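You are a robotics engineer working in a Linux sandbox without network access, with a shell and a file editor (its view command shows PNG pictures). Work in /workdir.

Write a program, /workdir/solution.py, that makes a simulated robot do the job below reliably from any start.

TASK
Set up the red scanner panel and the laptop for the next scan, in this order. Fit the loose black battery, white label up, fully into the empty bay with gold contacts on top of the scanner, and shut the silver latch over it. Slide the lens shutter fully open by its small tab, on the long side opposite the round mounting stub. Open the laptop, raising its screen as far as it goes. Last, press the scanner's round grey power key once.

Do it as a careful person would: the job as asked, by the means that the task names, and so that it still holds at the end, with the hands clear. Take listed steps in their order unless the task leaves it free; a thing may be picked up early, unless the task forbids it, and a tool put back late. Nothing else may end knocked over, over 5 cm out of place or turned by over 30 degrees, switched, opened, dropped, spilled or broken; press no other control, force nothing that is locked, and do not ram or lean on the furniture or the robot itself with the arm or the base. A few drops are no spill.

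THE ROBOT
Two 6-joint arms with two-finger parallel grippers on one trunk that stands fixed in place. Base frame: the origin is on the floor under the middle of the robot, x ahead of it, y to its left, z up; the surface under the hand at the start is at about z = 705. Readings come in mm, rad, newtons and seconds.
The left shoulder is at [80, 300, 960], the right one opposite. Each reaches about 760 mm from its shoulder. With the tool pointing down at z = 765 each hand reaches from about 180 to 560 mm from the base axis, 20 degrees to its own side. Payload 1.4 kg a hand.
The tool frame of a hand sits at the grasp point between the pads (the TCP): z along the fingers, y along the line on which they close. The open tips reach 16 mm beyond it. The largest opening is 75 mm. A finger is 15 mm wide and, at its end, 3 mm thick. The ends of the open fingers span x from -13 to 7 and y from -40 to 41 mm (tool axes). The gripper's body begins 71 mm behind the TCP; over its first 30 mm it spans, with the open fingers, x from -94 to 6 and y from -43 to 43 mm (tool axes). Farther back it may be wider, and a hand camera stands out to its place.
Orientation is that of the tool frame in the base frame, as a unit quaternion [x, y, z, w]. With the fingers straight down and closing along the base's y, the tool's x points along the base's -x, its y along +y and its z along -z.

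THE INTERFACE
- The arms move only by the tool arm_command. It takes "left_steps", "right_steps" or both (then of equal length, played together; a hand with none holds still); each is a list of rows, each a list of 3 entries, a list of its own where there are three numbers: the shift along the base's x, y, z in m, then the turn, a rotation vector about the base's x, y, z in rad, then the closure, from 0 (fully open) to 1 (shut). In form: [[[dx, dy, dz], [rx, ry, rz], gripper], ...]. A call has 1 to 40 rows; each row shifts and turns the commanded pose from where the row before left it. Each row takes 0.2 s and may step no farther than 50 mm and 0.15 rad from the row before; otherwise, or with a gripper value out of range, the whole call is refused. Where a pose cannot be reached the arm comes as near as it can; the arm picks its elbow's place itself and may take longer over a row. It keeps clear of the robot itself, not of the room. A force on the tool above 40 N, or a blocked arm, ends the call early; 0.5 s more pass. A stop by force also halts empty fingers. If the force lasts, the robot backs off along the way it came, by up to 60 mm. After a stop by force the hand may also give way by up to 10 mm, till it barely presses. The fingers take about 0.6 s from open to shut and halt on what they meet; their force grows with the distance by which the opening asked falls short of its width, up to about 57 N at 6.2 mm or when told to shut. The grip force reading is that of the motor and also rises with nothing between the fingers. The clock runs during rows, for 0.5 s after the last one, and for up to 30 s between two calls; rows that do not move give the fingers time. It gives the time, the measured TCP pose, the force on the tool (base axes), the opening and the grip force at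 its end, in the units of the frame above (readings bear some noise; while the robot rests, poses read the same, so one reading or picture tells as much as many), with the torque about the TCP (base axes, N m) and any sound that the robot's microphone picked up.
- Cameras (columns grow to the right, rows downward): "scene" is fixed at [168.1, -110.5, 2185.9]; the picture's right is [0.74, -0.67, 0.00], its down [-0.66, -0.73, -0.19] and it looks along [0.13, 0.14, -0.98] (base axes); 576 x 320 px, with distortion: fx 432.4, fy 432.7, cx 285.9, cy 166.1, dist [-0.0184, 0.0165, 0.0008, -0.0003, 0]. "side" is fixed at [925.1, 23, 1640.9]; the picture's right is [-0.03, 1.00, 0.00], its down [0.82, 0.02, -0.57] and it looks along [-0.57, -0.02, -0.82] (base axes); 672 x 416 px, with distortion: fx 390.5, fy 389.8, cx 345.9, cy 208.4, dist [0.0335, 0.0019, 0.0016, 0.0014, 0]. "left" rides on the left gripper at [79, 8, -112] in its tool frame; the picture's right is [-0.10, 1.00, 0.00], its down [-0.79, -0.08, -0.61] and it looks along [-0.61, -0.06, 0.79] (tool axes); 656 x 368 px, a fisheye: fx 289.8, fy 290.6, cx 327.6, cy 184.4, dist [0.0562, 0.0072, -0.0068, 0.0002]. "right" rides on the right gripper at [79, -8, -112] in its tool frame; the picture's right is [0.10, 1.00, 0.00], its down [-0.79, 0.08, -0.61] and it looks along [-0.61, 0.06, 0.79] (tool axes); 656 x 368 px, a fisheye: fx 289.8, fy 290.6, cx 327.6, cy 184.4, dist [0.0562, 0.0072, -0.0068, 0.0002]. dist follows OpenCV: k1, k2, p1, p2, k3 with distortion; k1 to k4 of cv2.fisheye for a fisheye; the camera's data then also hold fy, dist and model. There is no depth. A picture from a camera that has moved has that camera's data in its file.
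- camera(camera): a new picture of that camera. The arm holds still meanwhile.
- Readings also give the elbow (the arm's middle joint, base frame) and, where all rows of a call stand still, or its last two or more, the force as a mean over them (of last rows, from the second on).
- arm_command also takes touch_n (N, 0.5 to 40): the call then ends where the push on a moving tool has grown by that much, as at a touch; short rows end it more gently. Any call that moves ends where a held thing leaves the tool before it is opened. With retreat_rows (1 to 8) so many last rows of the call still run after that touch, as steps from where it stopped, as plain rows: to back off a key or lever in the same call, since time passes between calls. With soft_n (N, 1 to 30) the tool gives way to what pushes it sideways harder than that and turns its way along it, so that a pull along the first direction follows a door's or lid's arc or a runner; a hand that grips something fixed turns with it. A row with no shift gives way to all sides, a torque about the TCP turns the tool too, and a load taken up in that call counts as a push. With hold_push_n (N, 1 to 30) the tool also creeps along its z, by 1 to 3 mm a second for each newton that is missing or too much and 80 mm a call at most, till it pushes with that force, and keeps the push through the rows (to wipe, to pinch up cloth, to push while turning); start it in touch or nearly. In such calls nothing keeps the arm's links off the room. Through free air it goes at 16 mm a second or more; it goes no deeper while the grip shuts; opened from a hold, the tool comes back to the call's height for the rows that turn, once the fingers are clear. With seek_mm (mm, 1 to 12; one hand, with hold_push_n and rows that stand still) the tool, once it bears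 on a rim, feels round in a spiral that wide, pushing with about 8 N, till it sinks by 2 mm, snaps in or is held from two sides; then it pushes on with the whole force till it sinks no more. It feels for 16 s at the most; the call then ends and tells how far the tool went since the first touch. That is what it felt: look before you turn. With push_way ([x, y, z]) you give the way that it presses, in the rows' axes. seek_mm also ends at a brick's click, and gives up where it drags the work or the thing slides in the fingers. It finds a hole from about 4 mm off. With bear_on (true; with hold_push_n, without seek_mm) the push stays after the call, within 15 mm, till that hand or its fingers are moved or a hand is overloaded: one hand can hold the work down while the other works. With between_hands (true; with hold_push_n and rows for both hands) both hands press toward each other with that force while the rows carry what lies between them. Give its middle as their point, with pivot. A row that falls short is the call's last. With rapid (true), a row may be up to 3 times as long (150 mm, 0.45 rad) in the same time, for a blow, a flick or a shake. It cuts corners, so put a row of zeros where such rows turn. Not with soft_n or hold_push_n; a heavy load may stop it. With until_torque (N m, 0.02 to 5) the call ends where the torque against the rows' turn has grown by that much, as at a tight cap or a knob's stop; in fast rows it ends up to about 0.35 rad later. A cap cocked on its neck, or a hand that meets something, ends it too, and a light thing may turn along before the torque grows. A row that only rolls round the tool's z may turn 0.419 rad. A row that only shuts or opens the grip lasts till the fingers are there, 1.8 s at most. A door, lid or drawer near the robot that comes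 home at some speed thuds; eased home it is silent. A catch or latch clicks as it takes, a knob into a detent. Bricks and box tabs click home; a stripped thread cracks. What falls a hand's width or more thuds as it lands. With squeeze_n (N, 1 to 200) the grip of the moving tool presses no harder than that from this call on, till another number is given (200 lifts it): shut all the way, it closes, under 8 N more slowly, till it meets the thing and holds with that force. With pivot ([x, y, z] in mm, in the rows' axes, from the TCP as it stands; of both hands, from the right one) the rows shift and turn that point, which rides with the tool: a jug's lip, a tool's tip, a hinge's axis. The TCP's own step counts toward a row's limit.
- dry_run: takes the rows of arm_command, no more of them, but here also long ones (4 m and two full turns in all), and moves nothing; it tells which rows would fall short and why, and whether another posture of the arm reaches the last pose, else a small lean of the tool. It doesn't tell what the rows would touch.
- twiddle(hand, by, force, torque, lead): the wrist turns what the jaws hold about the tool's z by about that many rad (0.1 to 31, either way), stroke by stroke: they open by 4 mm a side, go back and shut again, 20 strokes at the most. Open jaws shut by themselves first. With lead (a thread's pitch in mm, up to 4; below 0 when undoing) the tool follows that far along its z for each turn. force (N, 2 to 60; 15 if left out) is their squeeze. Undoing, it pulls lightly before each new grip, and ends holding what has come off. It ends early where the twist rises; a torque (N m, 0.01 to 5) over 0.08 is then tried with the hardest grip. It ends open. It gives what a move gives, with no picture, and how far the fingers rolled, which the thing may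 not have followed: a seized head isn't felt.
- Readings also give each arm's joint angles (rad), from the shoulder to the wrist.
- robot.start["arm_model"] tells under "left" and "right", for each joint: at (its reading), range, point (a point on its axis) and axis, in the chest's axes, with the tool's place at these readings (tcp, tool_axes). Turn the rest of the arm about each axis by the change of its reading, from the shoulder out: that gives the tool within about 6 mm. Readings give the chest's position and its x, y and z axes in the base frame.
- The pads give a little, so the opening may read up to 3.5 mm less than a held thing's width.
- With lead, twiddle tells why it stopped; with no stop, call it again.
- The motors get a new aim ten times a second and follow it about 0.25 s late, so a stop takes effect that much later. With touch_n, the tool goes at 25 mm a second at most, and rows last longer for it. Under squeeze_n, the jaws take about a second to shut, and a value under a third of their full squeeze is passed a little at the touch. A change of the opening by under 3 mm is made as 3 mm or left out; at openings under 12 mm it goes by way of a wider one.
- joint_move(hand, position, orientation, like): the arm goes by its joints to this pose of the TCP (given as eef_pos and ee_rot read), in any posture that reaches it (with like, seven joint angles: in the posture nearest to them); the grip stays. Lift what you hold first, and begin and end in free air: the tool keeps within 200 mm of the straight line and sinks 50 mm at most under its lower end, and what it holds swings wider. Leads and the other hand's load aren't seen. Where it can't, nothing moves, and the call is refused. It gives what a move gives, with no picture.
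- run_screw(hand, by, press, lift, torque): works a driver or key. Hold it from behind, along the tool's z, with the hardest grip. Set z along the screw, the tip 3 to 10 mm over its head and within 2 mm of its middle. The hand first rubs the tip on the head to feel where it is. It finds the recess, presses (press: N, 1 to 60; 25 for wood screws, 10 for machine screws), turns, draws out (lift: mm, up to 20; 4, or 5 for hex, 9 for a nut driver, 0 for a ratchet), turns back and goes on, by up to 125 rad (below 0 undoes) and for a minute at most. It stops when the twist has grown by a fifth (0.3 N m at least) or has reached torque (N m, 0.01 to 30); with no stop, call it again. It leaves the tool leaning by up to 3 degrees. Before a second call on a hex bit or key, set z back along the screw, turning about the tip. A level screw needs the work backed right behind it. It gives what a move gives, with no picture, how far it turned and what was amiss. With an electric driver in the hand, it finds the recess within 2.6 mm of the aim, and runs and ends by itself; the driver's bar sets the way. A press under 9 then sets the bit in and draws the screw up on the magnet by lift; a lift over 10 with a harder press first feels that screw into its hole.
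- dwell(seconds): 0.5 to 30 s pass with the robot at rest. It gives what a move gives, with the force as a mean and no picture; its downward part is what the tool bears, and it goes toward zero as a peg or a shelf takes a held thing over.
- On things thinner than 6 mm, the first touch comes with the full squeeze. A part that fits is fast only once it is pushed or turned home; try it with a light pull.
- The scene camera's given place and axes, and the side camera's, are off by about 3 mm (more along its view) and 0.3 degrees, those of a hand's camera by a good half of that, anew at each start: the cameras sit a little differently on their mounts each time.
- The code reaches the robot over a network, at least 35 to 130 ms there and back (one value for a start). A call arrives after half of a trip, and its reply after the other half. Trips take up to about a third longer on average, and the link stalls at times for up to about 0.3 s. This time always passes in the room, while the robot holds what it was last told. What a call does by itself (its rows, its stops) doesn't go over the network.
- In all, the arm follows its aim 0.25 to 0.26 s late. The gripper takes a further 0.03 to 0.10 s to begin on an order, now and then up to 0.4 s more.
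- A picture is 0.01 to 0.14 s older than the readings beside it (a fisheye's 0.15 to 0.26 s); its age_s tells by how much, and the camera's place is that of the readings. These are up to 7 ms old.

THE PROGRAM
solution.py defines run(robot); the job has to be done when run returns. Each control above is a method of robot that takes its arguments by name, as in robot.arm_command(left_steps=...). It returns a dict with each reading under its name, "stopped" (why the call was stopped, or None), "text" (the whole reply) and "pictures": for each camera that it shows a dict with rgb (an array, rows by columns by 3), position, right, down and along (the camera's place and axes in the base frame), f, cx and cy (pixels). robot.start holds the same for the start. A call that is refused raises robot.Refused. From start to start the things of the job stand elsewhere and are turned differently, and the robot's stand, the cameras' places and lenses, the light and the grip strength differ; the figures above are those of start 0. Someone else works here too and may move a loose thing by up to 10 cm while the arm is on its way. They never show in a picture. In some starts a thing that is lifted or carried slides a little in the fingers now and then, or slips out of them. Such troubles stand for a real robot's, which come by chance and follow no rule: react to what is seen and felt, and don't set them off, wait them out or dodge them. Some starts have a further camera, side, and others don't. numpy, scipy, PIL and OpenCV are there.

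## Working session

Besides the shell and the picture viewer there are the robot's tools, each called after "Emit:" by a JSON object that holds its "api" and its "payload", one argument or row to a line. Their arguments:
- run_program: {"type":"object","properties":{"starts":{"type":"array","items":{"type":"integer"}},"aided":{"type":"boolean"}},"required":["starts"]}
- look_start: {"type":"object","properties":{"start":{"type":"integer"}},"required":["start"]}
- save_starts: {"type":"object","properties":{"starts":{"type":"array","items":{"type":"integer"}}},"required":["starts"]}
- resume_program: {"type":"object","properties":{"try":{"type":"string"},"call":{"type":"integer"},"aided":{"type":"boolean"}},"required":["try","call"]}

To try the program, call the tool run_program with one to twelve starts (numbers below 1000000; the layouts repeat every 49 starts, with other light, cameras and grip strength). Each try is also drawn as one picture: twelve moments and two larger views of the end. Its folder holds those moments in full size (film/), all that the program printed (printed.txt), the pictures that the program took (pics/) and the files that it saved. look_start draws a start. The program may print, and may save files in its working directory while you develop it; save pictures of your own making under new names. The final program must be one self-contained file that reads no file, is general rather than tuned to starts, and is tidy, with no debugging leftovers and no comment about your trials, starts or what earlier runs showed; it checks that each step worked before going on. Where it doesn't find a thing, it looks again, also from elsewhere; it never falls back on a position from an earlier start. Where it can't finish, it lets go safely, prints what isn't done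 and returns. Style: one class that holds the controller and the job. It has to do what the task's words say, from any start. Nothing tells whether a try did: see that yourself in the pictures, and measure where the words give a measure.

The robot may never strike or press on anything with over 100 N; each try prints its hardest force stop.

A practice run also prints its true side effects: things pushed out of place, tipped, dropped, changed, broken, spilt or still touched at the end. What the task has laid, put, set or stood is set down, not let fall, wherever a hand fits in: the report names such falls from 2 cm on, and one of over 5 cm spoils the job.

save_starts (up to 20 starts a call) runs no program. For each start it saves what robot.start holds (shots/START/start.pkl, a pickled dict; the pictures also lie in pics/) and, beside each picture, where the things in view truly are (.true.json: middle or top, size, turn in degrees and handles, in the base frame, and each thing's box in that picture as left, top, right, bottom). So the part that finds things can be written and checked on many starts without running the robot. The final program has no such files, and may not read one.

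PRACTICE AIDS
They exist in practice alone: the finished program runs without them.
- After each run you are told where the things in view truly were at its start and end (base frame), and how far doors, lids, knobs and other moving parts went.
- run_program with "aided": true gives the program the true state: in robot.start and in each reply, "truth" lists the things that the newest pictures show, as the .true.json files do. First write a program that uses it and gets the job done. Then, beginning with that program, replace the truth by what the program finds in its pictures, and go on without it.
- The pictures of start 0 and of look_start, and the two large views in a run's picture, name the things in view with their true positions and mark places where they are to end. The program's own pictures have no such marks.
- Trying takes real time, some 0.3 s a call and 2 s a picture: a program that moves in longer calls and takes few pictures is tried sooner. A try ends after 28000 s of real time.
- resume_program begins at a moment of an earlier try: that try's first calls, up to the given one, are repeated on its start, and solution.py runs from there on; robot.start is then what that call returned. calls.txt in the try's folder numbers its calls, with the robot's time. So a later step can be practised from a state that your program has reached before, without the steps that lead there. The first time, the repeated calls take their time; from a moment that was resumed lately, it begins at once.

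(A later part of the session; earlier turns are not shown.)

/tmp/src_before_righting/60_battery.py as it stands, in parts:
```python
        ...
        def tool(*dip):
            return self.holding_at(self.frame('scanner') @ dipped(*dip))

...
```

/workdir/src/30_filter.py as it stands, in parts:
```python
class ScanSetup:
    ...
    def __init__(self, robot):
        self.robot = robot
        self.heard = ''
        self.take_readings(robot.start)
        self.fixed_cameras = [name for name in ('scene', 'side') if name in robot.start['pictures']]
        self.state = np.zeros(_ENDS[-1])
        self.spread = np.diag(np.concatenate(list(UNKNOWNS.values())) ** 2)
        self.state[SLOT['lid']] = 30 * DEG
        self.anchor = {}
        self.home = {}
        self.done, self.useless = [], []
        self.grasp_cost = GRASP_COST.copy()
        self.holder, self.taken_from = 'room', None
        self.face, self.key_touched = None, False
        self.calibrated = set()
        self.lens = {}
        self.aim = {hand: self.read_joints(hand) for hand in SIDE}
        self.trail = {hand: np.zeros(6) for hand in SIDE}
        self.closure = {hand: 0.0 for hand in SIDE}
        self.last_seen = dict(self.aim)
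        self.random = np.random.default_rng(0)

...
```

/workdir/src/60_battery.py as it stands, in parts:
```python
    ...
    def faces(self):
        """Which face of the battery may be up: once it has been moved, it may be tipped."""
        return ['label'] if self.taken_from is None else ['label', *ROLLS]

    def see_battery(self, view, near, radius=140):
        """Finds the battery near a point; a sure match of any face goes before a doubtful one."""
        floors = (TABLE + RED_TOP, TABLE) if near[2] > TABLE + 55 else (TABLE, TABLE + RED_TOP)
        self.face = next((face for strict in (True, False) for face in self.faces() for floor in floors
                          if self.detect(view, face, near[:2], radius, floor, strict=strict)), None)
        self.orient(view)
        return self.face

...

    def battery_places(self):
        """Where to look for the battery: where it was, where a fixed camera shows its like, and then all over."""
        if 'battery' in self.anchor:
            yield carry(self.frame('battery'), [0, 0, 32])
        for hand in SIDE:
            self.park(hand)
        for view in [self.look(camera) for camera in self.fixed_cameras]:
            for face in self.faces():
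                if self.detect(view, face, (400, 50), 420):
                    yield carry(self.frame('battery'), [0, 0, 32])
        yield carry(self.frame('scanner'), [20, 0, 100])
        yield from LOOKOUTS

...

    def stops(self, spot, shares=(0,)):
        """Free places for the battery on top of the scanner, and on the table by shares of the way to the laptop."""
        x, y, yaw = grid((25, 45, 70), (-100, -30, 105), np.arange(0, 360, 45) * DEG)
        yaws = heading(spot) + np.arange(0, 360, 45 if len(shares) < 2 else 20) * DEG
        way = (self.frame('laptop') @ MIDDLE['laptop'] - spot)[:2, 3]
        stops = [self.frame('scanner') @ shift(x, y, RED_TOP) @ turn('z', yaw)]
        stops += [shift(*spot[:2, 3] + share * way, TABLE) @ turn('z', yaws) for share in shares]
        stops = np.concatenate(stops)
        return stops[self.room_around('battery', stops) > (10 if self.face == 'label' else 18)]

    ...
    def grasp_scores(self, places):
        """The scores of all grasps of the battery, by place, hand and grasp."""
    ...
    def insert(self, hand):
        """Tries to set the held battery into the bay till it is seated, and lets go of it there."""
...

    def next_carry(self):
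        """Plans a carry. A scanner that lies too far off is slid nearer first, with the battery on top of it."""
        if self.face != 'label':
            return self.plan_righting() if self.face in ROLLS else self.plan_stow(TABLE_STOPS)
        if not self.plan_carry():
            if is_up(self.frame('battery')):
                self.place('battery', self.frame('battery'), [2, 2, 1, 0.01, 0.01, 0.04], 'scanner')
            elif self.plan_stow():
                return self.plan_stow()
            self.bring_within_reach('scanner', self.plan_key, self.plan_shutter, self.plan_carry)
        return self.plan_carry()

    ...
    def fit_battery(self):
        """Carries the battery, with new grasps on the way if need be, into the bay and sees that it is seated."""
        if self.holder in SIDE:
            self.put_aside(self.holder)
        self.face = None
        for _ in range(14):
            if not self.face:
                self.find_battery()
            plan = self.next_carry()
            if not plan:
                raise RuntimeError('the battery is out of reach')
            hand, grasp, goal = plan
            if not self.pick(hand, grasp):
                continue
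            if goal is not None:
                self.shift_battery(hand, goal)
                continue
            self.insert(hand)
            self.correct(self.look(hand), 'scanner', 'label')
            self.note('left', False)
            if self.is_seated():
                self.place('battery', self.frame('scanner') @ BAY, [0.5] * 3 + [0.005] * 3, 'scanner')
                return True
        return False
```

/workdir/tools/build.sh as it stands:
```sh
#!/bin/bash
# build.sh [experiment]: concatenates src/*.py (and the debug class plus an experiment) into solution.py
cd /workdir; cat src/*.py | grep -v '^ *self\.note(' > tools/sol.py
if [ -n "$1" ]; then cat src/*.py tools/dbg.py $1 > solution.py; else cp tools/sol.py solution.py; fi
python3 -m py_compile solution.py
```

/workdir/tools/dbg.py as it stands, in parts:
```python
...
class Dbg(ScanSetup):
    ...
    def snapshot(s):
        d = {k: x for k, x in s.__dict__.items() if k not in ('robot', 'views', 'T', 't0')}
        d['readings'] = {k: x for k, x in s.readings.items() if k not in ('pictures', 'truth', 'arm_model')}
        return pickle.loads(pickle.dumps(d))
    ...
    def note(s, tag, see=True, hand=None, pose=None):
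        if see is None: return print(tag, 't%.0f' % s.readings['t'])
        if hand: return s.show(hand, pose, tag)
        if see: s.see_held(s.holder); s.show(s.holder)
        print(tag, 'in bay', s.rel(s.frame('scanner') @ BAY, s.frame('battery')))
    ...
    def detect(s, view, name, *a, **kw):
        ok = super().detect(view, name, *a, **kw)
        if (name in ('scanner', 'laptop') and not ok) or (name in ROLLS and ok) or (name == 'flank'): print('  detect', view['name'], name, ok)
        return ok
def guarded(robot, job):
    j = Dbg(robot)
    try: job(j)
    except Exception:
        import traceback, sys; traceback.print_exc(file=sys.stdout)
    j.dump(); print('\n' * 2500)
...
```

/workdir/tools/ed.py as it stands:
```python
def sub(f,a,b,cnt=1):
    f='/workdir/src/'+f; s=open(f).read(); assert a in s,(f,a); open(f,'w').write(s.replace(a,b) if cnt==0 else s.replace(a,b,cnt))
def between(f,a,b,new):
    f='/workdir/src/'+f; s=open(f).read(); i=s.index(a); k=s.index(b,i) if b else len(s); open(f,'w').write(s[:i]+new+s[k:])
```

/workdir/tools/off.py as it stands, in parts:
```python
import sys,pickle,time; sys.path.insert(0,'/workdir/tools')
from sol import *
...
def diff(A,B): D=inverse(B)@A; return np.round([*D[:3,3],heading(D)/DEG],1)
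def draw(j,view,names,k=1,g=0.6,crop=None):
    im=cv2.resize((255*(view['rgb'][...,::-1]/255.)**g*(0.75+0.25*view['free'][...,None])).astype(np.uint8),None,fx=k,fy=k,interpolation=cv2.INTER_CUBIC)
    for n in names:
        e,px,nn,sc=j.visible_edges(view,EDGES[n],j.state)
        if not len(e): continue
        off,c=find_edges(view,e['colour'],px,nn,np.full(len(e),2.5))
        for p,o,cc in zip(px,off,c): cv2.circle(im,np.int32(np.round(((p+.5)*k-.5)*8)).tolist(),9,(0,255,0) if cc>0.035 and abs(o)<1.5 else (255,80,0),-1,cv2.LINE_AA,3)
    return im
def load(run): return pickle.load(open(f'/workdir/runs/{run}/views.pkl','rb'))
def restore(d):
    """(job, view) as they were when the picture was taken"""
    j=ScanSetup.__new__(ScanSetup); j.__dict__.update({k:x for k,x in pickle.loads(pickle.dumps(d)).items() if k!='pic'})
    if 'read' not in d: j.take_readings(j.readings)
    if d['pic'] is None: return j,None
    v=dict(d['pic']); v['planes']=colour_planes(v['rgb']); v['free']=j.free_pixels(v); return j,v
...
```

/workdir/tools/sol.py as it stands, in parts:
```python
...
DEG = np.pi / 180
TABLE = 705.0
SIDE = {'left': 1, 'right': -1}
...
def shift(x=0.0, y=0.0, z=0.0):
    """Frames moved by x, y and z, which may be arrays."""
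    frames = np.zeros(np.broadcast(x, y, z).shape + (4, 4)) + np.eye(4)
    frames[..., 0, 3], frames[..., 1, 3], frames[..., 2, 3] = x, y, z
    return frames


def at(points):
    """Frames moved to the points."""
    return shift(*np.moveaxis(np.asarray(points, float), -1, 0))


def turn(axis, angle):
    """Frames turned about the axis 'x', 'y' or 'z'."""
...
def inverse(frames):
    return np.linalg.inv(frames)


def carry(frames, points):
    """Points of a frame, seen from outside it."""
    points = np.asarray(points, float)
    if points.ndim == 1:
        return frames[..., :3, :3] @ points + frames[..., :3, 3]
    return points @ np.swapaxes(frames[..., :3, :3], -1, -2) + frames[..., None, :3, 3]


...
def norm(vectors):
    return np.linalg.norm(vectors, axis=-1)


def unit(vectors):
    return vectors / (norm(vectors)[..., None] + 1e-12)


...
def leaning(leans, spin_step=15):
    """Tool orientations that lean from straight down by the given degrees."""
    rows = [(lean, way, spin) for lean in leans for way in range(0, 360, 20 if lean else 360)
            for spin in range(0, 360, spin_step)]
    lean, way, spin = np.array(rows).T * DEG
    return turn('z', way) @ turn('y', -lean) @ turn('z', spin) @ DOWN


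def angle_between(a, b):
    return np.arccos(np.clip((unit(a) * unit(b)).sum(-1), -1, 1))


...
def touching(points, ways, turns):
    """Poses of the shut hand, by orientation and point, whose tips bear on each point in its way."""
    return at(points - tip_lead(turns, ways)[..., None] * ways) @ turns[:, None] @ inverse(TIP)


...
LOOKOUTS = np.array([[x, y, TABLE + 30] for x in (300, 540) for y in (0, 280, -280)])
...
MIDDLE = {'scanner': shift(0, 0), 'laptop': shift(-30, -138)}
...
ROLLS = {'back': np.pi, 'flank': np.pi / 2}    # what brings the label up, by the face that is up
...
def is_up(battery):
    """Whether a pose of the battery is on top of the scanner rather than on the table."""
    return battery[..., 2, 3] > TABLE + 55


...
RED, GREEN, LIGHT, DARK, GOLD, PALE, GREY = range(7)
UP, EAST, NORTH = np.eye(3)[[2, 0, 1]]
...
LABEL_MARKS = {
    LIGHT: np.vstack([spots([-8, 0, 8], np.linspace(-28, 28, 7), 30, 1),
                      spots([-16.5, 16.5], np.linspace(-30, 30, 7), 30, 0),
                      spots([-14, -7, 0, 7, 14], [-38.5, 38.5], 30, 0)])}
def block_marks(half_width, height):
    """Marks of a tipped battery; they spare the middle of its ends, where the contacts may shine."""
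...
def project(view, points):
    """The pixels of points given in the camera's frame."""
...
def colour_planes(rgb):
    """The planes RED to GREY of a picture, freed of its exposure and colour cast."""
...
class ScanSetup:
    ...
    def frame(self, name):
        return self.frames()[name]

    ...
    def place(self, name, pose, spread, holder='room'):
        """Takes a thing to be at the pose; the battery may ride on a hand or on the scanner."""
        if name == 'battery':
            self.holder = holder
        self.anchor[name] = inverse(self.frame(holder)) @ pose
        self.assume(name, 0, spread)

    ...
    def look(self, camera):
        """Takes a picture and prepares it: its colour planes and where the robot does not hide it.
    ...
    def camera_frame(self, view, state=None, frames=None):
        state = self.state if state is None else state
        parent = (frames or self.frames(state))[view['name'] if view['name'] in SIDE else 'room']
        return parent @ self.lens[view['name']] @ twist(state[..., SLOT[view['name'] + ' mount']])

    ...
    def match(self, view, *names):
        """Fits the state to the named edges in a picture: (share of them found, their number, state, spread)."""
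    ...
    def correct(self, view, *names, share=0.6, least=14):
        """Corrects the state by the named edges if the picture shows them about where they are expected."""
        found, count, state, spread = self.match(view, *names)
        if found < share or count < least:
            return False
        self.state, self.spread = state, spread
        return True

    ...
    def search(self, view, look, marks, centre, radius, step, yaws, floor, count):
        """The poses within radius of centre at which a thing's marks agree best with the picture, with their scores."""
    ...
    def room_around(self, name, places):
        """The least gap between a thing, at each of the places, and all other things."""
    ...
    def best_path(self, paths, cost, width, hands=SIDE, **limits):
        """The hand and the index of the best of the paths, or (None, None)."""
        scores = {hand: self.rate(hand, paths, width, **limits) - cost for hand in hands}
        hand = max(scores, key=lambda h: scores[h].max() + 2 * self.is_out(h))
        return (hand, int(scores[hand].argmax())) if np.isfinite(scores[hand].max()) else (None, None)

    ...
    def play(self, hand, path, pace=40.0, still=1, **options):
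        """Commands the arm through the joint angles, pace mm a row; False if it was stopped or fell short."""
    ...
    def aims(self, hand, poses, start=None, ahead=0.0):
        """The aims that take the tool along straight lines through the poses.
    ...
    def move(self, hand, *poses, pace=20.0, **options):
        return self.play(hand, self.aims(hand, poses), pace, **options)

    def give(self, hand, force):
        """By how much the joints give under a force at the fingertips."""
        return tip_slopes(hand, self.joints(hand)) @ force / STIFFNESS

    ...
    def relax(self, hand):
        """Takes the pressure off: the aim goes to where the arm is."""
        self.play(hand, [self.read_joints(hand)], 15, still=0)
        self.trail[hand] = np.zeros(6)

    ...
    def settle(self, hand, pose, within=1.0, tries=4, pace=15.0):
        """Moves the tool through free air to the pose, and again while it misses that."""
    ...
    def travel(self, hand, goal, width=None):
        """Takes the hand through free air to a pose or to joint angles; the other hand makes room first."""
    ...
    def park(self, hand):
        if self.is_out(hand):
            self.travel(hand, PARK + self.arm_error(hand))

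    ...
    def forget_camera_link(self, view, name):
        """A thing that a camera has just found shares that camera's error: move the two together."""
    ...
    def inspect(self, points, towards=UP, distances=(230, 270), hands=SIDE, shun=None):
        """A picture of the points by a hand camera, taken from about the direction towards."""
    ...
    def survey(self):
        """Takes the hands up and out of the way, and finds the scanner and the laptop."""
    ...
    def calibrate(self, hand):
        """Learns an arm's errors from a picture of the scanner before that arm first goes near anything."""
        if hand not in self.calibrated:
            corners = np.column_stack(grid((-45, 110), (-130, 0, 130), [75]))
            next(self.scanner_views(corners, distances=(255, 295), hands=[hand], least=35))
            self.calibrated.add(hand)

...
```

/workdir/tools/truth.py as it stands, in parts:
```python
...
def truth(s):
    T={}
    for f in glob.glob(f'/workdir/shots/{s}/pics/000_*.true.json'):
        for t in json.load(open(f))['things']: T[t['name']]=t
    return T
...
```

View /workdir/v/a.png

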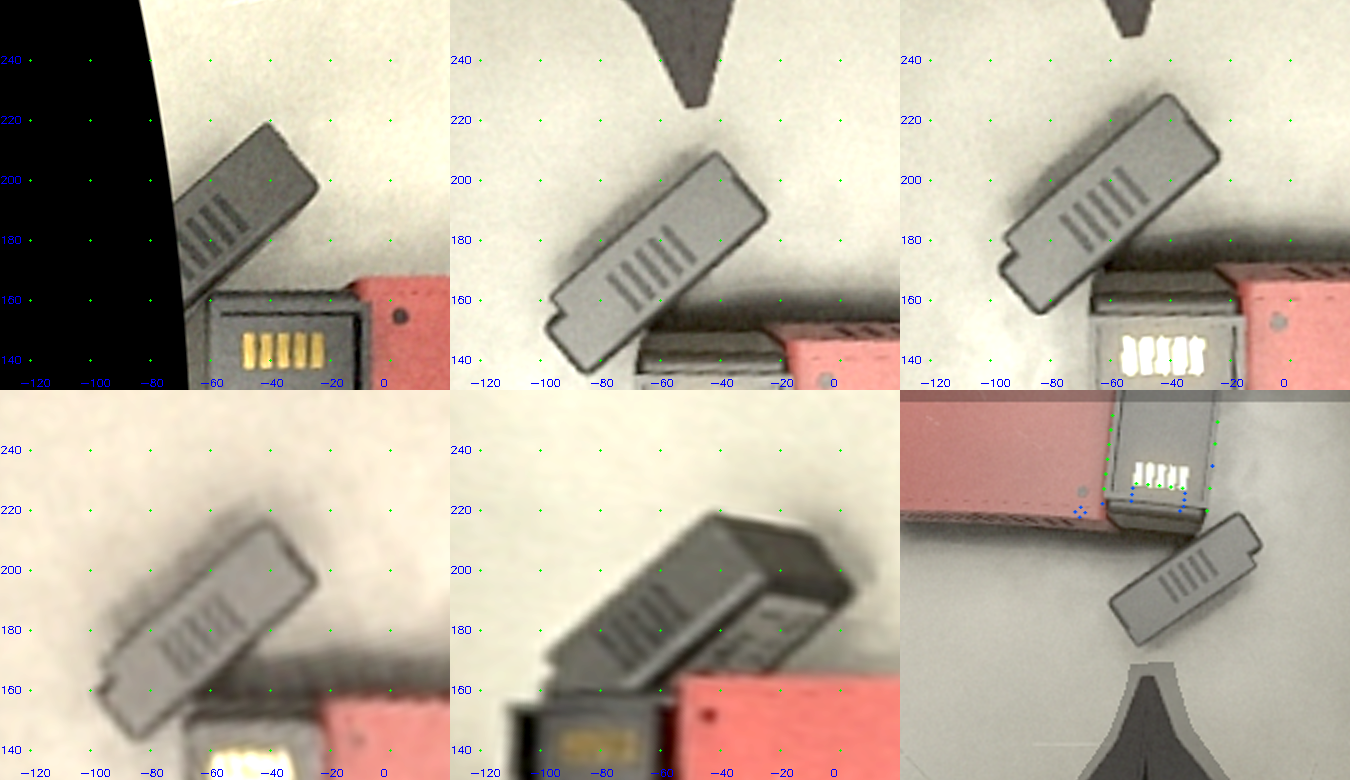

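```bash
cd /workdir && cat src/80_drag.py; cp -r src src_bak_1830
```

```text
    # ------------------------------------------------- sliding the scanner or the laptop

    def pinches(self, name):
        """Where a hand can take hold of a thing, in its frame: (point, directions, tool poses, opening, parts).

        The shutter's tab is moved only in ways that keep it against its stop, unless its turn has come.
        """
        if name == 'laptop':
            swivel, flip = grid(np.arange(-45, 46, 15) * DEG, (0, np.pi))
            turns = turn('z', swivel) @ turn('x', -np.pi / 2) @ turn('z', flip)
            edges = HINGE @ turn('x', -self.value('lid')) @ shift(np.array([-180, -120, 0, 120, 180]), -254, 2.5)
            return [(edge[:3, 3], range(-135, -44, 15), edge @ turns, 50, ('lid',))
                    for edge in edges if self.value('lid') < 45 * DEG]
        pitch, flip = grid(np.arange(20, 61, 10) * DEG, (0, np.pi))
        turns = turn('y', pitch) @ turn('z', flip) @ DOWN
        stub, tab = np.array([-105, 0, 36]), np.array([126, 11 + self.value('shutter'), 40])
        is_next, is_open = self.value('latch') > LATCH_SHUT / 2, self.value('shutter') > SHUTTER_TRAVEL / 2
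        ways = range(30, 151, 15) if is_open else range(-60, 21 if is_next else -19, 10)
        return [(stub, range(132, 229, 12), at(stub) @ turn('z', np.pi) @ turns, OPEN, ('stub',)),
                (tab, ways, touching(tab, -EAST[None], turns)[:, 0], 32, ('tab', 'scanner', 'rail'))]

    def walls(self, name):
        """Where the shut tips can push a thing, well away from its corners; as in pinches.

        A low lid is in the way of the hand. The shutter's plate, which would slide, covers its side but for one end.
        """
        any_way = (-14, 0, 14)
        if name == 'laptop' and self.value('lid') < 60 * DEG:
            return []
        if name == 'laptop':
            spots = [((x, -284, 20), 90, any_way) for x in range(-120, 121, 60)] + [((-204, -245, 20), 0, any_way)]
            spots += [((172 * end, -284, 20), 90, np.add(any_way, 14 * end)) for end in (-1, 1)]
            spots += [((204, y, 20), 180, any_way) for y in (-235, -140, -45)]
        else:
            spots = [((123, -136 if self.value('shutter') > SHUTTER_TRAVEL / 2 else 134, 42), 180, any_way)]
            spots += [((-68, y, 40), 0, any_way) for y in (-120, -65, 65, 120)]
            spots += [((-121, 0, 38), 0, range(-21, 22, 7))]
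            spots += [((x, 160 * end, 40), -90 * end, any_way) for x in (-20, 25, 75) for end in (-1, 1)]
        turns, touch, holds = leaning((20, 35, 50, 65), 30), ('scanner', 'strip', 'stub', 'rail', 'base'), []
        for point, inward, slants in spots:
            way = turn('z', inward * DEG)[None, :3, 0]
            poses = touching(np.array(point), way, turns[turns[:, :3, 2] @ way[0] > 0.25])[:, 0]
            holds.append((np.array(point), np.add(inward, slants), poses, 0, touch))
        return holds

    def strokes(self, name, holds, worst):
        """The free strokes that leave a thing less far out of place than worst, the best first."""
        here, strokes = self.frame(name), []
        home = self.home.get(name, here)
        for hold in holds:
            for direction in np.array(hold[1]) * DEG:
                path, force = slid(name, hold[0], direction, 26)
                gaps, away = self.room_around(name, here @ path), displacement(name, home, here @ path)
                free = np.minimum.accumulate(gaps) > min(gaps[0], 15) - 2
                free &= (away < worst) & (np.abs(heading(path)) < 49 * DEG)
                prices = away + 0.5 * self.useless.count(tuple(hold[0]))
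                if name == 'scanner':
                    astray = at(hold[0]) @ turn('z', np.outer((-1, 1), np.arange(27) * 0.5 * DEG)) @ at(-hold[0])
                    prices += overhang(home, here @ path @ astray).max(0) / 15
                strokes += [(prices[k], path[:k + 1], direction, force, hold) for k in range(2, len(path)) if free[k]]
        return [stroke[1:] for stroke in sorted(strokes, key=lambda stroke: stroke[0])]

    def plan_drag(self, name, holds, plans=(), worst=np.inf, spare=3):
        """The best stroke that a hand can make, such that the plans can be made from spare steps before its end."""
        here, frames, hopeless = self.frame(name), self.frames(), set()
        vain = np.empty((0, 1, 4, 4))
        for path, direction, force, (point, _, poses, opening, touch) in self.strokes(name, holds, worst):
            ends = here @ path[[max(-1 - spare, -len(path)), -1]]
            if (*point, direction) in hopeless or (displacement(name, vain, ends) < 0.1).any():
                continue
            way, marks = turn('z', direction)[:3, 0], path[[0, 0, 0, len(path) // 2, -1]]
            hover = poses @ shift(z=-45) if opening else at(40 * UP - 20 * way) @ poses
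            paths = here @ marks @ np.stack([hover, poses if opening else at(-20 * way) @ poses] + [poses] * 3, 1)
            moved = {rider: here @ marks @ inverse(here) @ frames[rider] for rider in self.riders(name)}
            load = force * (way + 0.4 * UP * (opening > 0 and here[0, :3] @ way < 0))
            hand, index = self.best_path(paths, 0, opening, touch=touch, moved=moved, margin=2,
                                         loads=(here @ marks)[:, :3, :3] @ load)
            if hand is None:
                hopeless.add((*point, direction))
                continue
            for end in ends:
                with self.supposing(name, end):
                    possible = all(plan() for plan in reversed(plans))
                if not possible:
                    vain = np.vstack([vain, [[end]]])
                    break
            else:
                return hand, point, hover[index], poses[index], opening, path, load
        return None

    def drag(self, name, hand, point, hover, pose, opening, path, load):
        """Takes hold of a thing, or sets the shut tips against it, slides it along the path, and finds it again."""
        self.note('drag %s %s hold %s load %s to %s' % (name, hand, self.rel(np.eye(4), pose), np.round(load, 1), self.rel(FOOTING[name][0], path[-1] @ FOOTING[name][0])), None)
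        self.calibrate(hand)
        self.travel(hand, self.frame(name) @ hover, opening)
        if name == 'scanner':
            self.check_scanner(hand)
        else:
            self.correct(self.look(hand), 'screen', share=0.8, least=30)
        here, way = self.frame(name), unit(load)
        self.home.setdefault(name, here)
        self.settle(hand, here @ hover, 3, 1)
        self.settle(hand, here @ at(-15 * way * (not opening)) @ pose, 2, 3)
        if opening:
            self.grip(hand, 0)
        if not opening or self.width(hand) > 3:
            tools = here @ path @ (inverse(here) @ self.tool(hand) if opening else pose)
            self.push(hand, tools, (here @ path)[:, :3, :3] @ way, 30, 0.8 * norm(load), level=not opening)
            self.relax(hand)
            self.place(name, here @ path[norm((tools - self.tool(hand))[:, :3, 3]).argmin()], [12, 12, 1, 0, 0, 0.1])
        if opening:
            self.grip(hand, opening)
        back = self.tool(hand) @ inverse(pose) @ hover
        self.move(hand, back if opening else at(-20 * self.frame(name)[:3, :3] @ way) @ self.tool(hand), back)
        if name == 'scanner':
            self.find_scanner_again(hand)
            if point[0] > 100:
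                self.see_shutter()
        else:
            self.doubt('lid', 4 * DEG)
            self.see_laptop()
        if displacement(name, here, self.frame(name)) < 0.15:
            self.useless.append(tuple(point))
        self.note('dragged %s; from home %s' % (self.rel(here @ FOOTING[name][0], self.frame(name) @ FOOTING[name][0]), self.rel(self.home[name] @ FOOTING[name][0], self.frame(name) @ FOOTING[name][0])), None)

    def find_scanner_again(self, hand):
        """Finds the scanner after a slide, by the fixed cameras and then from near by."""
        self.see_fixed('scanner')
        self.doubt('scanner', NUDGED)
        self.calibrated.discard(hand)
        self.calibrate(hand)

    def bring_within_reach(self, name, *plans):
        """Slides a thing, as little as is needed, till all the plans can be made, or at least the last ones.

        If it can be helped, the scanner is not slid into the way to a lid that is still to be raised.
        """
        for _ in range(3):
            if all(plan() for plan in plans):
                return
            wishes, stroke = plans, None
            if name == 'scanner' and self.value('lid') < 90 * DEG and self.lid_within_reach():
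                wishes = (self.lid_within_reach, *plans)
            while not stroke and not all(plan() for plan in wishes):
                choices = [(self.pinches(name), wishes, np.inf, spare) for spare in (3, 2, 1)]
                choices += [(self.walls(name), wishes, self.away(name) + 1.5)]
                stroke = next(filter(None, (self.plan_drag(name, *choice) for choice in choices)), None)
                wishes = wishes[1:]
            if not stroke:
                break
            self.drag(name, *stroke)
        if not plans[-1]():
            raise RuntimeError(f'the {name} is out of reach')

    def away(self, name):
        """How far a thing has been slid from its place."""
        return displacement(name, self.home[name], self.frame(name)) if name in self.home else 0.0

    def put_back(self, name):
        """Slides a thing that has been moved back to where it stood; True once it is near there."""
        for _ in range(8):
            away = self.away(name)
            stroke = away > 0.66 and self.plan_drag(name, self.walls(name) + self.pinches(name), worst=away - 0.12)
            if not stroke:
                break
            self.drag(name, *stroke)
            if 'open the shutter' in self.done and self.value('shutter') < SHUTTER_TRAVEL - 2.1:
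                self.open_shutter()
        return away < 0.95
```

```bash
cd /workdir && python3 - <<'E'
import sys; sys.path.insert(0,'/workdir/tools')
from ed import *
sub('src/60_battery.py','''    def next_carry(self):
''','''    def is_hemmed_in(self):
        """Whether the battery lies so near the scanner that the fingers hardly fit round it."""
        battery = self.frame('battery')
        return not is_up(battery) and self.room_around('battery', battery) < 20 and self.grasp_scores([battery]).max() < 9

    def draw_clear(self):
        """Draws the battery away from the scanner, and not off the table, with the shut tips pressed on its top."""
        battery, turns = self.frame('battery'), leaning((0, 15, 30), 30)
        slides = at(60 * turn('z', np.arange(0, 360, 15) * DEG)[:, :3, 0])
        way = norm((slides @ battery - self.frame('laptop') @ MIDDLE['laptop'])[:, :2, 3])
        slide = slides[(self.room_around('battery', slides @ battery) - 0.4 * way).argmax()]
        top = carry(battery, [0, 0, 38 if self.face == 'flank' else 30])
        paths = np.array([shift(z=60), shift(), slide]) @ touching(top, -UP[None], turns)
        hand, index = self.best_path(paths, 10 * angle_between(turns[:, :3, 2], -UP), 0, touch=('battery',),
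                                     moved={'battery': np.array([battery, battery, slide @ battery])})
        if hand is None:
            raise RuntimeError('the battery is out of reach')
        hover, pose, _ = inverse(battery) @ paths[index]
        self.calibrate(hand)
        self.travel(hand, self.frame('battery') @ hover, 0)
        self.correct(self.look(hand), 'scanner')
        self.settle(hand, shift(z=12) @ self.frame('battery') @ pose, 2, 3)
        self.play(hand, self.aims(hand, [self.frame('battery') @ pose], ahead=self.give(hand, -4 * UP)), 8)
        self.note('on top', False, hand, self.frame('battery') @ pose)
        self.move(hand, slide @ self.tool(hand), pace=8)
        self.note('drawn', False, hand, slide @ self.frame('battery') @ pose)
        self.relax(hand)
        self.move(hand, shift(z=60) @ self.tool(hand))
        self.place('battery', slide @ battery, [20, 20, 1, 0, 0, 0.5])
        self.face = None

    def next_carry(self):
''')
E
cat > exp/e42.py <<'E'
def run(robot):
    robot.start['pictures'] = {'scene': None, 'side': None}
    guarded(robot, job)
def job(j):
    j.closure['left'] = 1.0
    j.survey()
    j.calibrate('left')
    j.taken_from = shift(300, 200, TABLE) @ turn('z', -np.pi / 2)
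    pose = j.frame('scanner') @ shift(-62, 180) @ turn('z', 131 * DEG)
    for way in range(0, 360, 60):
        v = j.inspect(carry(pose, [0, 0, 32]), unit(UP + 0.6 * turn('z', way * DEG)[:3, 0]), distances=(215, 255))
        j.correct(v, 'scanner')
        print('way', way, np.round(unit(j.camera_frame(v)[:3, 3] - pose[:3, 3]), 2))
    j.place('battery', j.frame('scanner') @ shift(-62, 180) @ turn('z', 131 * DEG), [2, 2, 1, 0, 0, 0.05]); j.face = 'flank'
    print('room', j.room_around('battery', j.frame('battery')), j.grasp_scores([j.frame('battery')]).max(), j.is_hemmed_in())
    j.draw_clear()
    try: j.fit_battery()
    except RuntimeError as e: print('Mishap', e)
    print(j.truth.get('battery pack'))
E
tools/build.sh exp/e42.py
```

```text
Traceback (most recent call last):
  File "<stdin>", line 3, in <module>
  File "/workdir/tools/ed.py", line 2, in sub
    f='/workdir/src/'+f; s=open(f).read(); assert a in s,(f,a); open(f,'w').write(s.replace(a,b) if cnt==0 else s.replace(a,b,cnt))
                           ~~~~^^^
FileNotFoundError: [Errno 2] No such file or directory: '/workdir/src/src/60_battery.py'
```

Emit:
{"api": "resume_program", "payload": {
  "try": "072_start603",
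  "call": 30,
  "aided": true
}}

```text
start 603: the program ran to its end; ended at 61 s after 18 calls; force stops 0; side effects: battery tipped; picture: runs/075_start603/film.png
truly, at the start (base frame, mm): red scanner panel middle [286.0, -70.0, 755.0], turned -21.0 degrees; battery latch middle [294.0, -16.0, 811.0], turned to 90.0 degrees (shut 0.0, open 90.0); lens shutter middle [399.0, -127.0, 742.0], slid to 0.0 (shut 0.0, open 34.0); laptop lid middle [737.0, 140.0, 815.0], turned to 30.0 degrees (shut 0.0, open 110.0); scanner power key middle [206.0, -170.0, 775.0], slid to -0.0 (shut 0.0, open 2.0); battery pack middle [300.0, 200.0, 720.0], turned -90.0 degrees; scanner scan key middle [220.0, -132.0, 775.0], slid to -0.0 (shut 0.0, open 2.0); laptop space key middle [698.0, 196.0, 738.0], slid to -0.0 (shut 0.0, open 2.0); laptop middle [714.0, 168.0, 725.0], turned -87.0 degrees; laptop escape key middle [788.0, 316.0, 738.0], slid to -0.0 (shut 0.0, open 2.0); laptop cord middle [616.0, 431.0, 540.0]; laptop enter key middle [742.0, 60.0, 738.0], slid to -0.0 (shut 0.0, open 2.0)
truly, at the end (base frame, mm): red scanner panel middle [286.0, -70.0, 755.0], turned -21.0 degrees; battery latch middle [294.0, -16.0, 811.0], turned to 90.0 degrees (shut 0.0, open 90.0); lens shutter middle [399.0, -127.0, 742.0], slid to 0.0 (shut 0.0, open 34.0); laptop lid middle [737.0, 140.0, 815.0], turned to 30.0 degrees (shut 0.0, open 110.0); scanner power key middle [206.0, -170.0, 775.0], slid to -0.0 (shut 0.0, open 2.0); battery pack middle [292.0, 123.0, 724.0], turned 127.0 degrees; scanner scan key middle [220.0, -132.0, 775.0], slid to -0.0 (shut 0.0, open 2.0); laptop space key middle [698.0, 196.0, 738.0], slid to -0.0 (shut 0.0,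 open 2.0); laptop middle [714.0, 168.0, 725.0], turned -87.0 degrees; laptop enter key middle [742.0, 60.0, 738.0], slid to -0.0 (shut 0.0, open 2.0)
truly, parts that move: battery latch turns from 0 (shut) to 90 (open) degrees: 90 at the start, 90 to 90 on the way, 90 at the end; lens shutter slides from 0 (shut) to 34 (open) mm: 0 at the start, 0 to 0 on the way, 0 at the end; laptop lid turns from 0 (shut) to 110 (open) degrees: 30 at the start, 30 to 30 on the way, 30 at the end; scanner power key slides from 0 (shut) to 2 (open) mm: -0 at the start, -0 to -0 on the way, -0 at the end; scanner scan key slides from 0 (shut) to 2 (open) mm: -0 at the start, -0 to -0 on the way, -0 at the end; laptop space key slides from 0 (shut) to 2 (open) mm: -0 at the start, -0 to -0 on the way, -0 at the end; laptop escape key slides from 0 (shut) to 2 (open) mm: -0 at the start, -0 to -0 on the way, -0 at the end; laptop enter key slides from 0 (shut) to 2 (open) mm: -0 at the start, -0 to -0 on the way, -0 at the end
```

```bash
cd /workdir && python3 - <<'E'
import sys; sys.path.insert(0,'/workdir/tools')
from ed import *
sub('60_battery.py','''    def next_carry(self):
''','''    def is_hemmed_in(self):
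        """Whether the battery lies so near the scanner that the fingers hardly fit round it."""
        place = self.frame('battery')
        return not is_up(place) and self.room_around('battery', place) < 20 and self.grasp_scores([place]).max() < 9

    def draw_clear(self):
        """Draws the battery away from the scanner, and not off the table, with the shut tips pressed on its top."""
        battery, turns = self.frame('battery'), leaning((0, 15, 30), 30)
        slides = at(60 * turn('z', np.arange(0, 360, 15) * DEG)[:, :3, 0])
        way = norm((slides @ battery - self.frame('laptop') @ MIDDLE['laptop'])[:, :2, 3])
        slide = slides[(self.room_around('battery', slides @ battery) - 0.4 * way).argmax()]
        top = carry(battery, [0, 0, 38 if self.face == 'flank' else 30])
        paths = np.array([shift(z=60), shift(), slide]) @ touching(top, -UP[None], turns)
        hand, index = self.best_path(paths, 10 * angle_between(turns[:, :3, 2], -UP), 0, touch=('battery',),
                                     moved={'battery': np.array([battery, battery, slide @ battery])})
        if hand is None:
            raise RuntimeError('the battery is out of reach')
        hover, pose, _ = inverse(battery) @ paths[index]
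        self.calibrate(hand)
        self.travel(hand, self.frame('battery') @ hover, 0)
        self.correct(self.look(hand), 'scanner')
        self.settle(hand, shift(z=12) @ self.frame('battery') @ pose, 2, 3)
        self.play(hand, self.aims(hand, [self.frame('battery') @ pose], ahead=self.give(hand, -4 * UP)), 8)
        self.note('on top', False, hand, self.frame('battery') @ pose)
        self.move(hand, slide @ self.tool(hand), pace=8)
        self.note('drawn', False, hand, slide @ self.frame('battery') @ pose)
        self.relax(hand)
        self.move(hand, shift(z=60) @ self.tool(hand))
        self.place('battery', slide @ battery, [20, 20, 1, 0, 0, 0.5])
        self.face = None

    def next_carry(self):
''')
E
tools/build.sh; grep -v '^$' runs/075_start603/printed.txt | cut -c1-150 | head -30
cat > v/t_603d.py <<'E'
np.set_printoptions(suppress=True)
V=load('075_start603')
ims=[]
c=np.array([292,123,705.])
for k in range(5,11):
    j,v=restore(V[k]); j.correct(v,'scanner'); j.taken_from=np.eye(4)
    for look,marks in (('back',block_marks(19,30)),('flank',block_marks(15,38))):
        b=(j.state.copy(),j.spread.copy(),dict(j.anchor))
        for n,(score,pose) in enumerate(j.search(v,look,marks,c[:2],40,3.5,np.arange(0,180,10)*DEG,TABLE,2)):
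            j.place('battery',pose,[3,5,.5,.005,.005,.1]); j.forget_camera_link(v,'battery'); m=j.match(v,look)
            print(k,look,'%.2f %.2f %d sum %.2f'%(score,m[0],m[1],score+2*m[0]),diff(pose,np.eye(4)))
            j.state,j.spread,j.anchor=b[0].copy(),b[1].copy(),dict(b[2])
    j.place('battery',shift(*c)@turn('z',127*DEG),[2,2,.5,.005,.005,.03]); m=j.match(v,'flank'); print('   true',m[:2]); j.state=m[2]
    z=3; im=draw(j,v,['flank'],z); im=np.pad(im,((300,300),(300,300),(0,0))); p=project(v,carry(inverse(j.camera_frame(v)),c+[0,0,20]))*z+300; x,y=p.astype(int); ims.append(im[y-220:y+220,x-220:x+220])
cv2.imwrite('/workdir/v/a.png',np.vstack([np.hstack(ims[:3]),np.hstack(ims[3:])]))
E
tools/py < v/t_603d.py
```

```text
  see 4 left ('scanner',) 0.99 134 True
  see 5 left ('scanner',) 1.00 28 True
way 0 [0.45 0.05 0.89]
  see 6 left ('scanner',) 0.90 44 True
way 60 [0.18 0.4  0.9 ]
  see 7 left ('scanner',) 0.93 101 True
way 120 [-0.12  0.43  0.89]
  see 8 left ('scanner',) 1.00 68 True
way 180 [-0.32  0.04  0.95]
  see 9 left ('scanner',) 1.00 54 True
way 240 [-0.2  -0.25  0.95]
  see 10 left ('scanner',) 0.98 51 True
way 300 [ 0.1  -0.25  0.96]
Traceback (most recent call last):
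  File "solution.py", line 2087, in guarded
    try: job(j)
         ~~~^^^
  File "solution.py", line 2116, in job
    print('room', j.room_around('battery', j.frame('battery')), j.grasp_scores([j.frame('battery')]).max(), j.is_hemmed_in())
                                                                                                            ^^^^^^^^^^^^^^
AttributeError: 'Dbg' object has no attribute 'is_hemmed_in'
5 back 0.66 0.38 12 sum 1.41 [299. 109. 705. 160.]
5 back 0.59 0.43 16 sum 1.45 [295.5 109.  705.  100. ]
5 flank 0.67 0.36 10 sum 1.38 [299. 109. 705. 160.]
5 flank 0.56 0.40 16 sum 1.36 [299.  105.5 705.  100. ]
   true (np.float64(0.15625), 5)
6 back 0.54 0.37 15 sum 1.27 [306. 123. 705.  20.]
6 back 0.54 0.39 16 sum 1.32 [295.5 116.  705.  170. ]
6 flank 0.58 0.28 10 sum 1.13 [295.5 105.5 705.  110. ]
6 flank 0.57 0.26 9 sum 1.10 [281.5 112.5 705.    0. ]
   true (np.float64(0.175), 7)
7 back 0.64 0.28 13 sum 1.20 [274.5 130.  705.  110. ]
7 back 0.51 0.26 12 sum 1.03 [271. 137. 705. 150.]
7 flank 0.65 0.41 15 sum 1.46 [274.5 137.  705.  110. ]
7 flank 0.53 0.14 5 sum 0.82 [299.  105.5 705.  110. ]
   true (np.float64(0.275), 11)
8 back 0.59 0.17 8 sum 0.94 [306.  147.5 705.  130. ]
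8 back 0.55 0.06 2 sum 0.66 [306.  140.5 705.   80. ]
8 flank 0.57 0.14 5 sum 0.84 [299.  133.5 705.   90. ]
8 flank 0.53 0.33 9 sum 1.20 [278.  112.5 705.    0. ]
   true (np.float64(0.2702702702702703), 10)
9 back 0.87 0.44 16 sum 1.76 [281.5 126.5 705.  120. ]
9 back 0.61 0.21 7 sum 1.04 [278. 116. 705.  80.]
9 flank 0.84 0.79 26 sum 2.41 [278. 123. 705. 120.]
9 flank 0.59 0.76 25 sum 2.10 [285. 130. 705.  80.]
   true (np.float64(0.2413793103448276), 7)
10 back 0.82 0.56 19 sum 1.93 [281.5 123.  705.  110. ]
10 back 0.66 0.18 6 sum 1.03 [302.5 133.5 705.  130. ]
10 flank 0.77 0.83 24 sum 2.42 [278. 123. 705. 110.]
10 flank 0.66 0.59 17 sum 1.83 [299. 130. 705. 120.]
   true (np.float64(0.2), 5)
```

View /workdir/v/a.png

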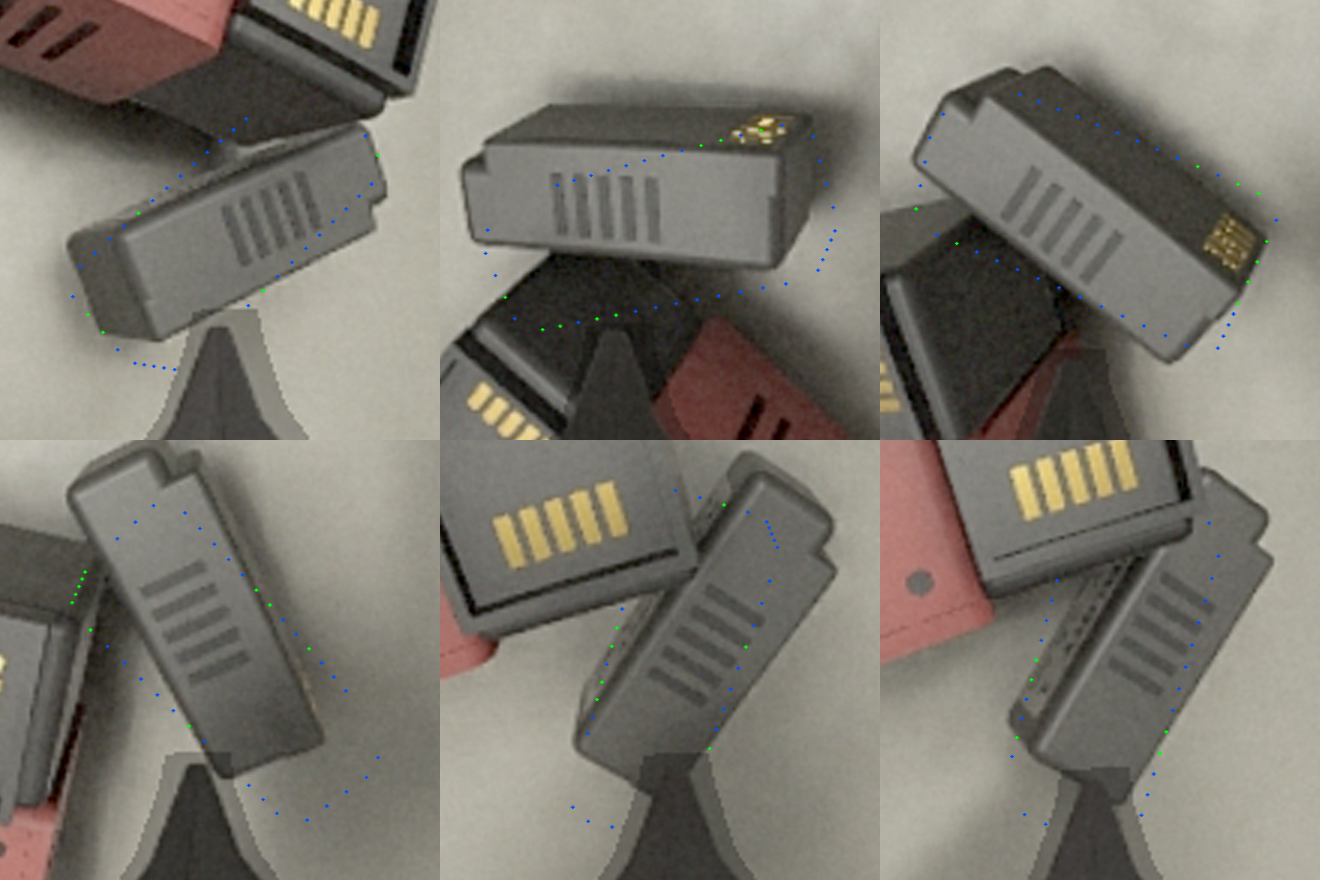

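```bash
cd /workdir && cat > v/t_chg.py <<'E'
ims=[]
for a,b in (('012_scene','044_scene'),('013_side','045_side')):
    A,B=(colour_planes(pic('072_start603',n)['rgb']) for n in (a,b))
    ch=np.hypot(A[LIGHT]-B[LIGHT],A[RED]-B[RED])/(A[LIGHT]+B[LIGHT]+0.2)
    print(np.percentile(ch,[50,90,99,99.9]))
    im=np.zeros((416,672),np.uint8); im[:ch.shape[0],:ch.shape[1]]=np.clip(ch*600,0,255); ims.append(im)
cv2.imwrite('/workdir/v/a.png',np.hstack(ims))
E
tools/py < v/t_chg.py
```

```text
[0.00598883 0.01960723 0.07759341 0.30480238]
[0.00540808 0.01610976 0.06972592 0.52648851]
```

View /workdir/v/a.png

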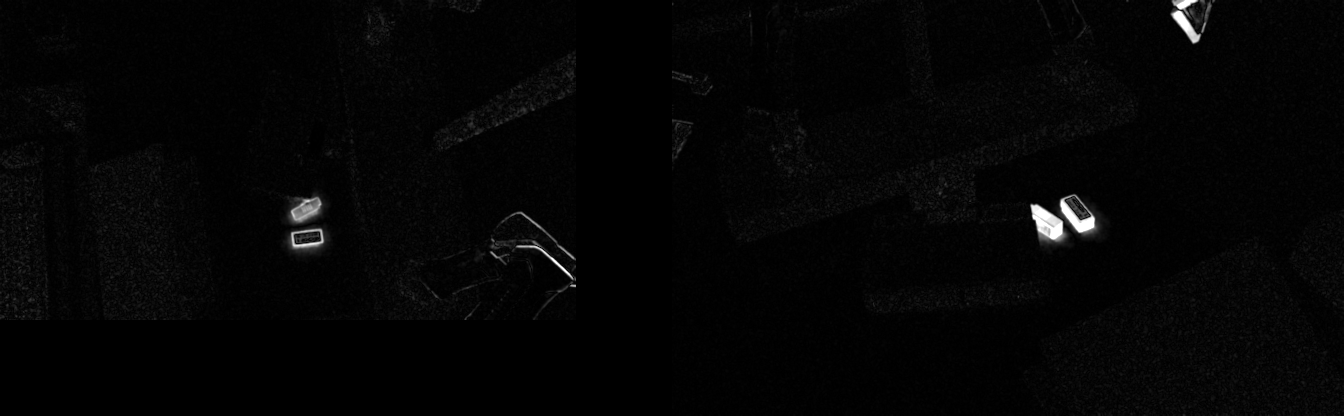

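```bash
cd /workdir && python3 - <<'E'
import sys; sys.path.insert(0,'/workdir/tools')
from ed import *
s=open('src/60_battery.py').read()
a=s.index('    def battery_places(self):'); b=s.index('    def stops(self')
s=s[:a]+'''    def see_fallen(self, views, near):
        """Finds the battery in fixed cameras' pictures; a tipped one by what has turned darker since the first."""
        for view in views:
            planes = view['planes'].copy()
            planes[GREY] -= self.backdrop[view['name']]
            if self.see_battery(dict(view, planes=planes), near, 220):
                return True
        return False

    def battery_places(self):
        """Where to look for the battery, and how far round: where it is seen from afar, where it was, and all over."""
        for hand in SIDE:
            self.park(hand)
        views = [self.look(camera) for camera in self.fixed_cameras]
        self.backdrop = self.backdrop or {view['name']: view['planes'][GREY] for view in views}
        if 'battery' in self.anchor:
            last = carry(self.frame('battery'), [0, 0, 32])
            if self.see_fallen(views, last):
                if self.is_hemmed_in():
                    self.draw_clear()
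                yield from [(carry(self.frame('battery'), [0, 0, 32]), 60)] * 2
            yield last, 140
        for view in views:
            for face in self.faces():
                if self.detect(view, face, (400, 50), 420):
                    yield carry(self.frame('battery'), [0, 0, 32]), 140
        for point in (carry(self.frame('scanner'), [20, 0, 100]), *LOOKOUTS):
            yield point, 200

    def find_battery(self):
        """Looks for the battery from near by, at one place after the other."""
        eye = None
        for point, radius in self.battery_places():
            view = self.inspect(point, distances=(215, 255) if radius < 200 else (255, 320), shun=eye)
            self.correct(view, 'scanner')
            if self.see_battery(view, point, radius):
                return
            eye = self.camera_frame(view)[:3, 3]
        raise RuntimeError('the battery is not to be seen')

'''+s[b:]
a=s.index('    def is_hemmed_in(self):'); b=s.index('    def draw_clear(self')
s=s[:a]+'''    def is_hemmed_in(self):
        """Whether the battery lies too near the scanner for the fingers or, if tipped, to be told from its wall."""
        place = self.frame('battery')
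        return (not is_up(place) and self.room_around('battery', place) < 15
                and (self.face in ROLLS or self.face == 'label' and self.grasp_scores([place]).max() == -np.inf))

'''+s[b:]
s=s.replace('''                self.find_battery()
            plan = self.next_carry()
''','''                self.find_battery()
            if self.is_hemmed_in():
                self.draw_clear()
                continue
            plan = self.next_carry()
''')
open('src/60_battery.py','w').write(s)
sub('30_filter.py',"        self.lens = {}\n","        self.lens, self.backdrop = {}, {}\n")
t=open('tools/dbg.py').read().replace("('robot', 'views', 'T', 't0')","('robot', 'views', 'T', 't0', 'backdrop')"); open('tools/dbg.py','w').write(t)
E
tools/build.sh
cat > v/t_603e.py <<'E'
np.set_printoptions(suppress=True)
V=load('074_start603')
for k,ref in ((6,'012_scene'),(7,'013_side')):
    j,v=restore(V[k]); j.taken_from=np.eye(4); j.backdrop={v['name']:colour_planes(pic('072_start603',ref)['rgb'])[GREY]}
    P=v['planes'].copy(); P[GREY]-=j.backdrop[v['name']]; w=dict(v,planes=P); c=np.array([290,130,830.])
    for floor in (TABLE,TABLE+71):
      for look,marks in (('label',LABEL_MARKS),('back',block_marks(19,30)),('flank',block_marks(15,38))):
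        b=(j.state.copy(),j.spread.copy(),dict(j.anchor))
        for n,(score,pose) in enumerate(j.search(w,look,marks,c[:2],220,3.5,np.arange(0,180,10)*DEG,floor,3)):
            j.place('battery',pose,[3,5,.5,.005,.005,.1]); j.forget_camera_link(w,'battery'); m=j.match(w,look)
            print(k,look,'%.2f %.2f %d sum %.2f'%(score,m[0],m[1],score+2*m[0]),diff(pose,np.eye(4)))
            j.state,j.spread,j.anchor=b[0].copy(),b[1].copy(),dict(b[2])
    t=time.time(); print('->',j.see_fallen([v],c),j.face,diff(j.frame('battery'),j.frame('scanner')),j.is_hemmed_in(),j.room_around('battery',j.frame('battery')),time.time()-t)
E
tools/py < v/t_603e.py
```

```text
6 label 0.61 0.68 23 sum 1.96 [174.5 -87.  705.    0. ]
6 label 0.60 0.67 22 sum 1.93 [178. -87. 705. 170.]
6 label 0.53 0.48 11 sum 1.49 [167.5 -87.  705.  130. ]
6 back 0.81 0.84 38 sum 2.50 [286.5 126.5 705.  100. ]
6 back 0.64 0.82 37 sum 2.28 [283. 123. 705. 140.]
6 back 0.59 0.72 33 sum 2.03 [307.5 130.  705.   90. ]
6 flank 0.81 0.68 30 sum 2.18 [286.5 123.  705.  110. ]
6 flank 0.60 0.55 24 sum 1.69 [307.5 130.  705.   90. ]
6 flank 0.57 0.34 14 sum 1.25 [272.5 116.  705.  150. ]
6 label 0.74 0.53 19 sum 1.80 [237.5 -52.  776.  160. ]
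6 label 0.63 0.49 17 sum 1.61 [248. -31. 776. 140.]
6 label 0.60 0.39 14 sum 1.38 [241.  -48.5 776.    0. ]
6 back 0.12 0.00 0 sum 0.12 [328.5 -24.  776.  120. ]
6 back 0.12 0.00 0 sum 0.12 [419.5 -17.  776.   60. ]
6 back 0.12 0.00 0 sum 0.12 [374.  -83.5 776.   50. ]
6 flank 0.13 0.00 0 sum 0.13 [328.5 -20.5 776.  120. ]
6 flank 0.13 0.00 0 sum 0.13 [405.5  14.5 776.   20. ]
6 flank 0.13 0.00 0 sum 0.13 [391.5 -83.5 776.  100. ]
-> True back [-64.6 182.1  -0.2 133.5] True 1.8285283826474767 1.6999435424804688
7 label 0.52 0.44 16 sum 1.41 [157.   49.5 705.   70. ]
7 label 0.46 0.28 8 sum 1.01 [178.  46. 705.  90.]
7 label 0.44 0.57 12 sum 1.59 [160.5   0.5 705.   90. ]
7 back 0.72 0.78 29 sum 2.29 [307.5 133.5 705.  100. ]
7 back 0.67 0.30 14 sum 1.27 [311.  133.5 705.   60. ]
7 back 0.62 0.38 14 sum 1.37 [325. 116. 705.   0.]
7 flank 0.65 0.89 31 sum 2.42 [311.  126.5 705.   90. ]
7 flank 0.63 0.12 5 sum 0.88 [325.  126.5 705.   50. ]
7 flank 0.62 0.38 15 sum 1.37 [300.5 200.  705.   90. ]
7 label 0.66 0.50 18 sum 1.66 [311.   42.5 776.  150. ]
7 label 0.53 0.50 18 sum 1.53 [353.  39. 776. 160.]
7 label 0.52 0.43 15 sum 1.37 [262.  32. 776. 150.]
7 back 0.26 0.33 15 sum 0.91 [328.5  81.  776.  160. ]
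7 back 0.24 0.15 7 sum 0.54 [339.   77.5 776.    0. ]
7 back 0.20 0.04 2 sum 0.28 [328.5  81.  776.   60. ]
7 flank 0.23 0.20 8 sum 0.63 [339.   77.5 776.  160. ]
7 flank 0.22 0.12 5 sum 0.47 [346.  74. 776.   0.]
7 flank 0.20 0.16 7 sum 0.52 [384.5  60.  776.  150. ]
-> True flank [-60.3 190.6  -0.1 127.6] True 3.1821536426266226 1.9819200038909912
```

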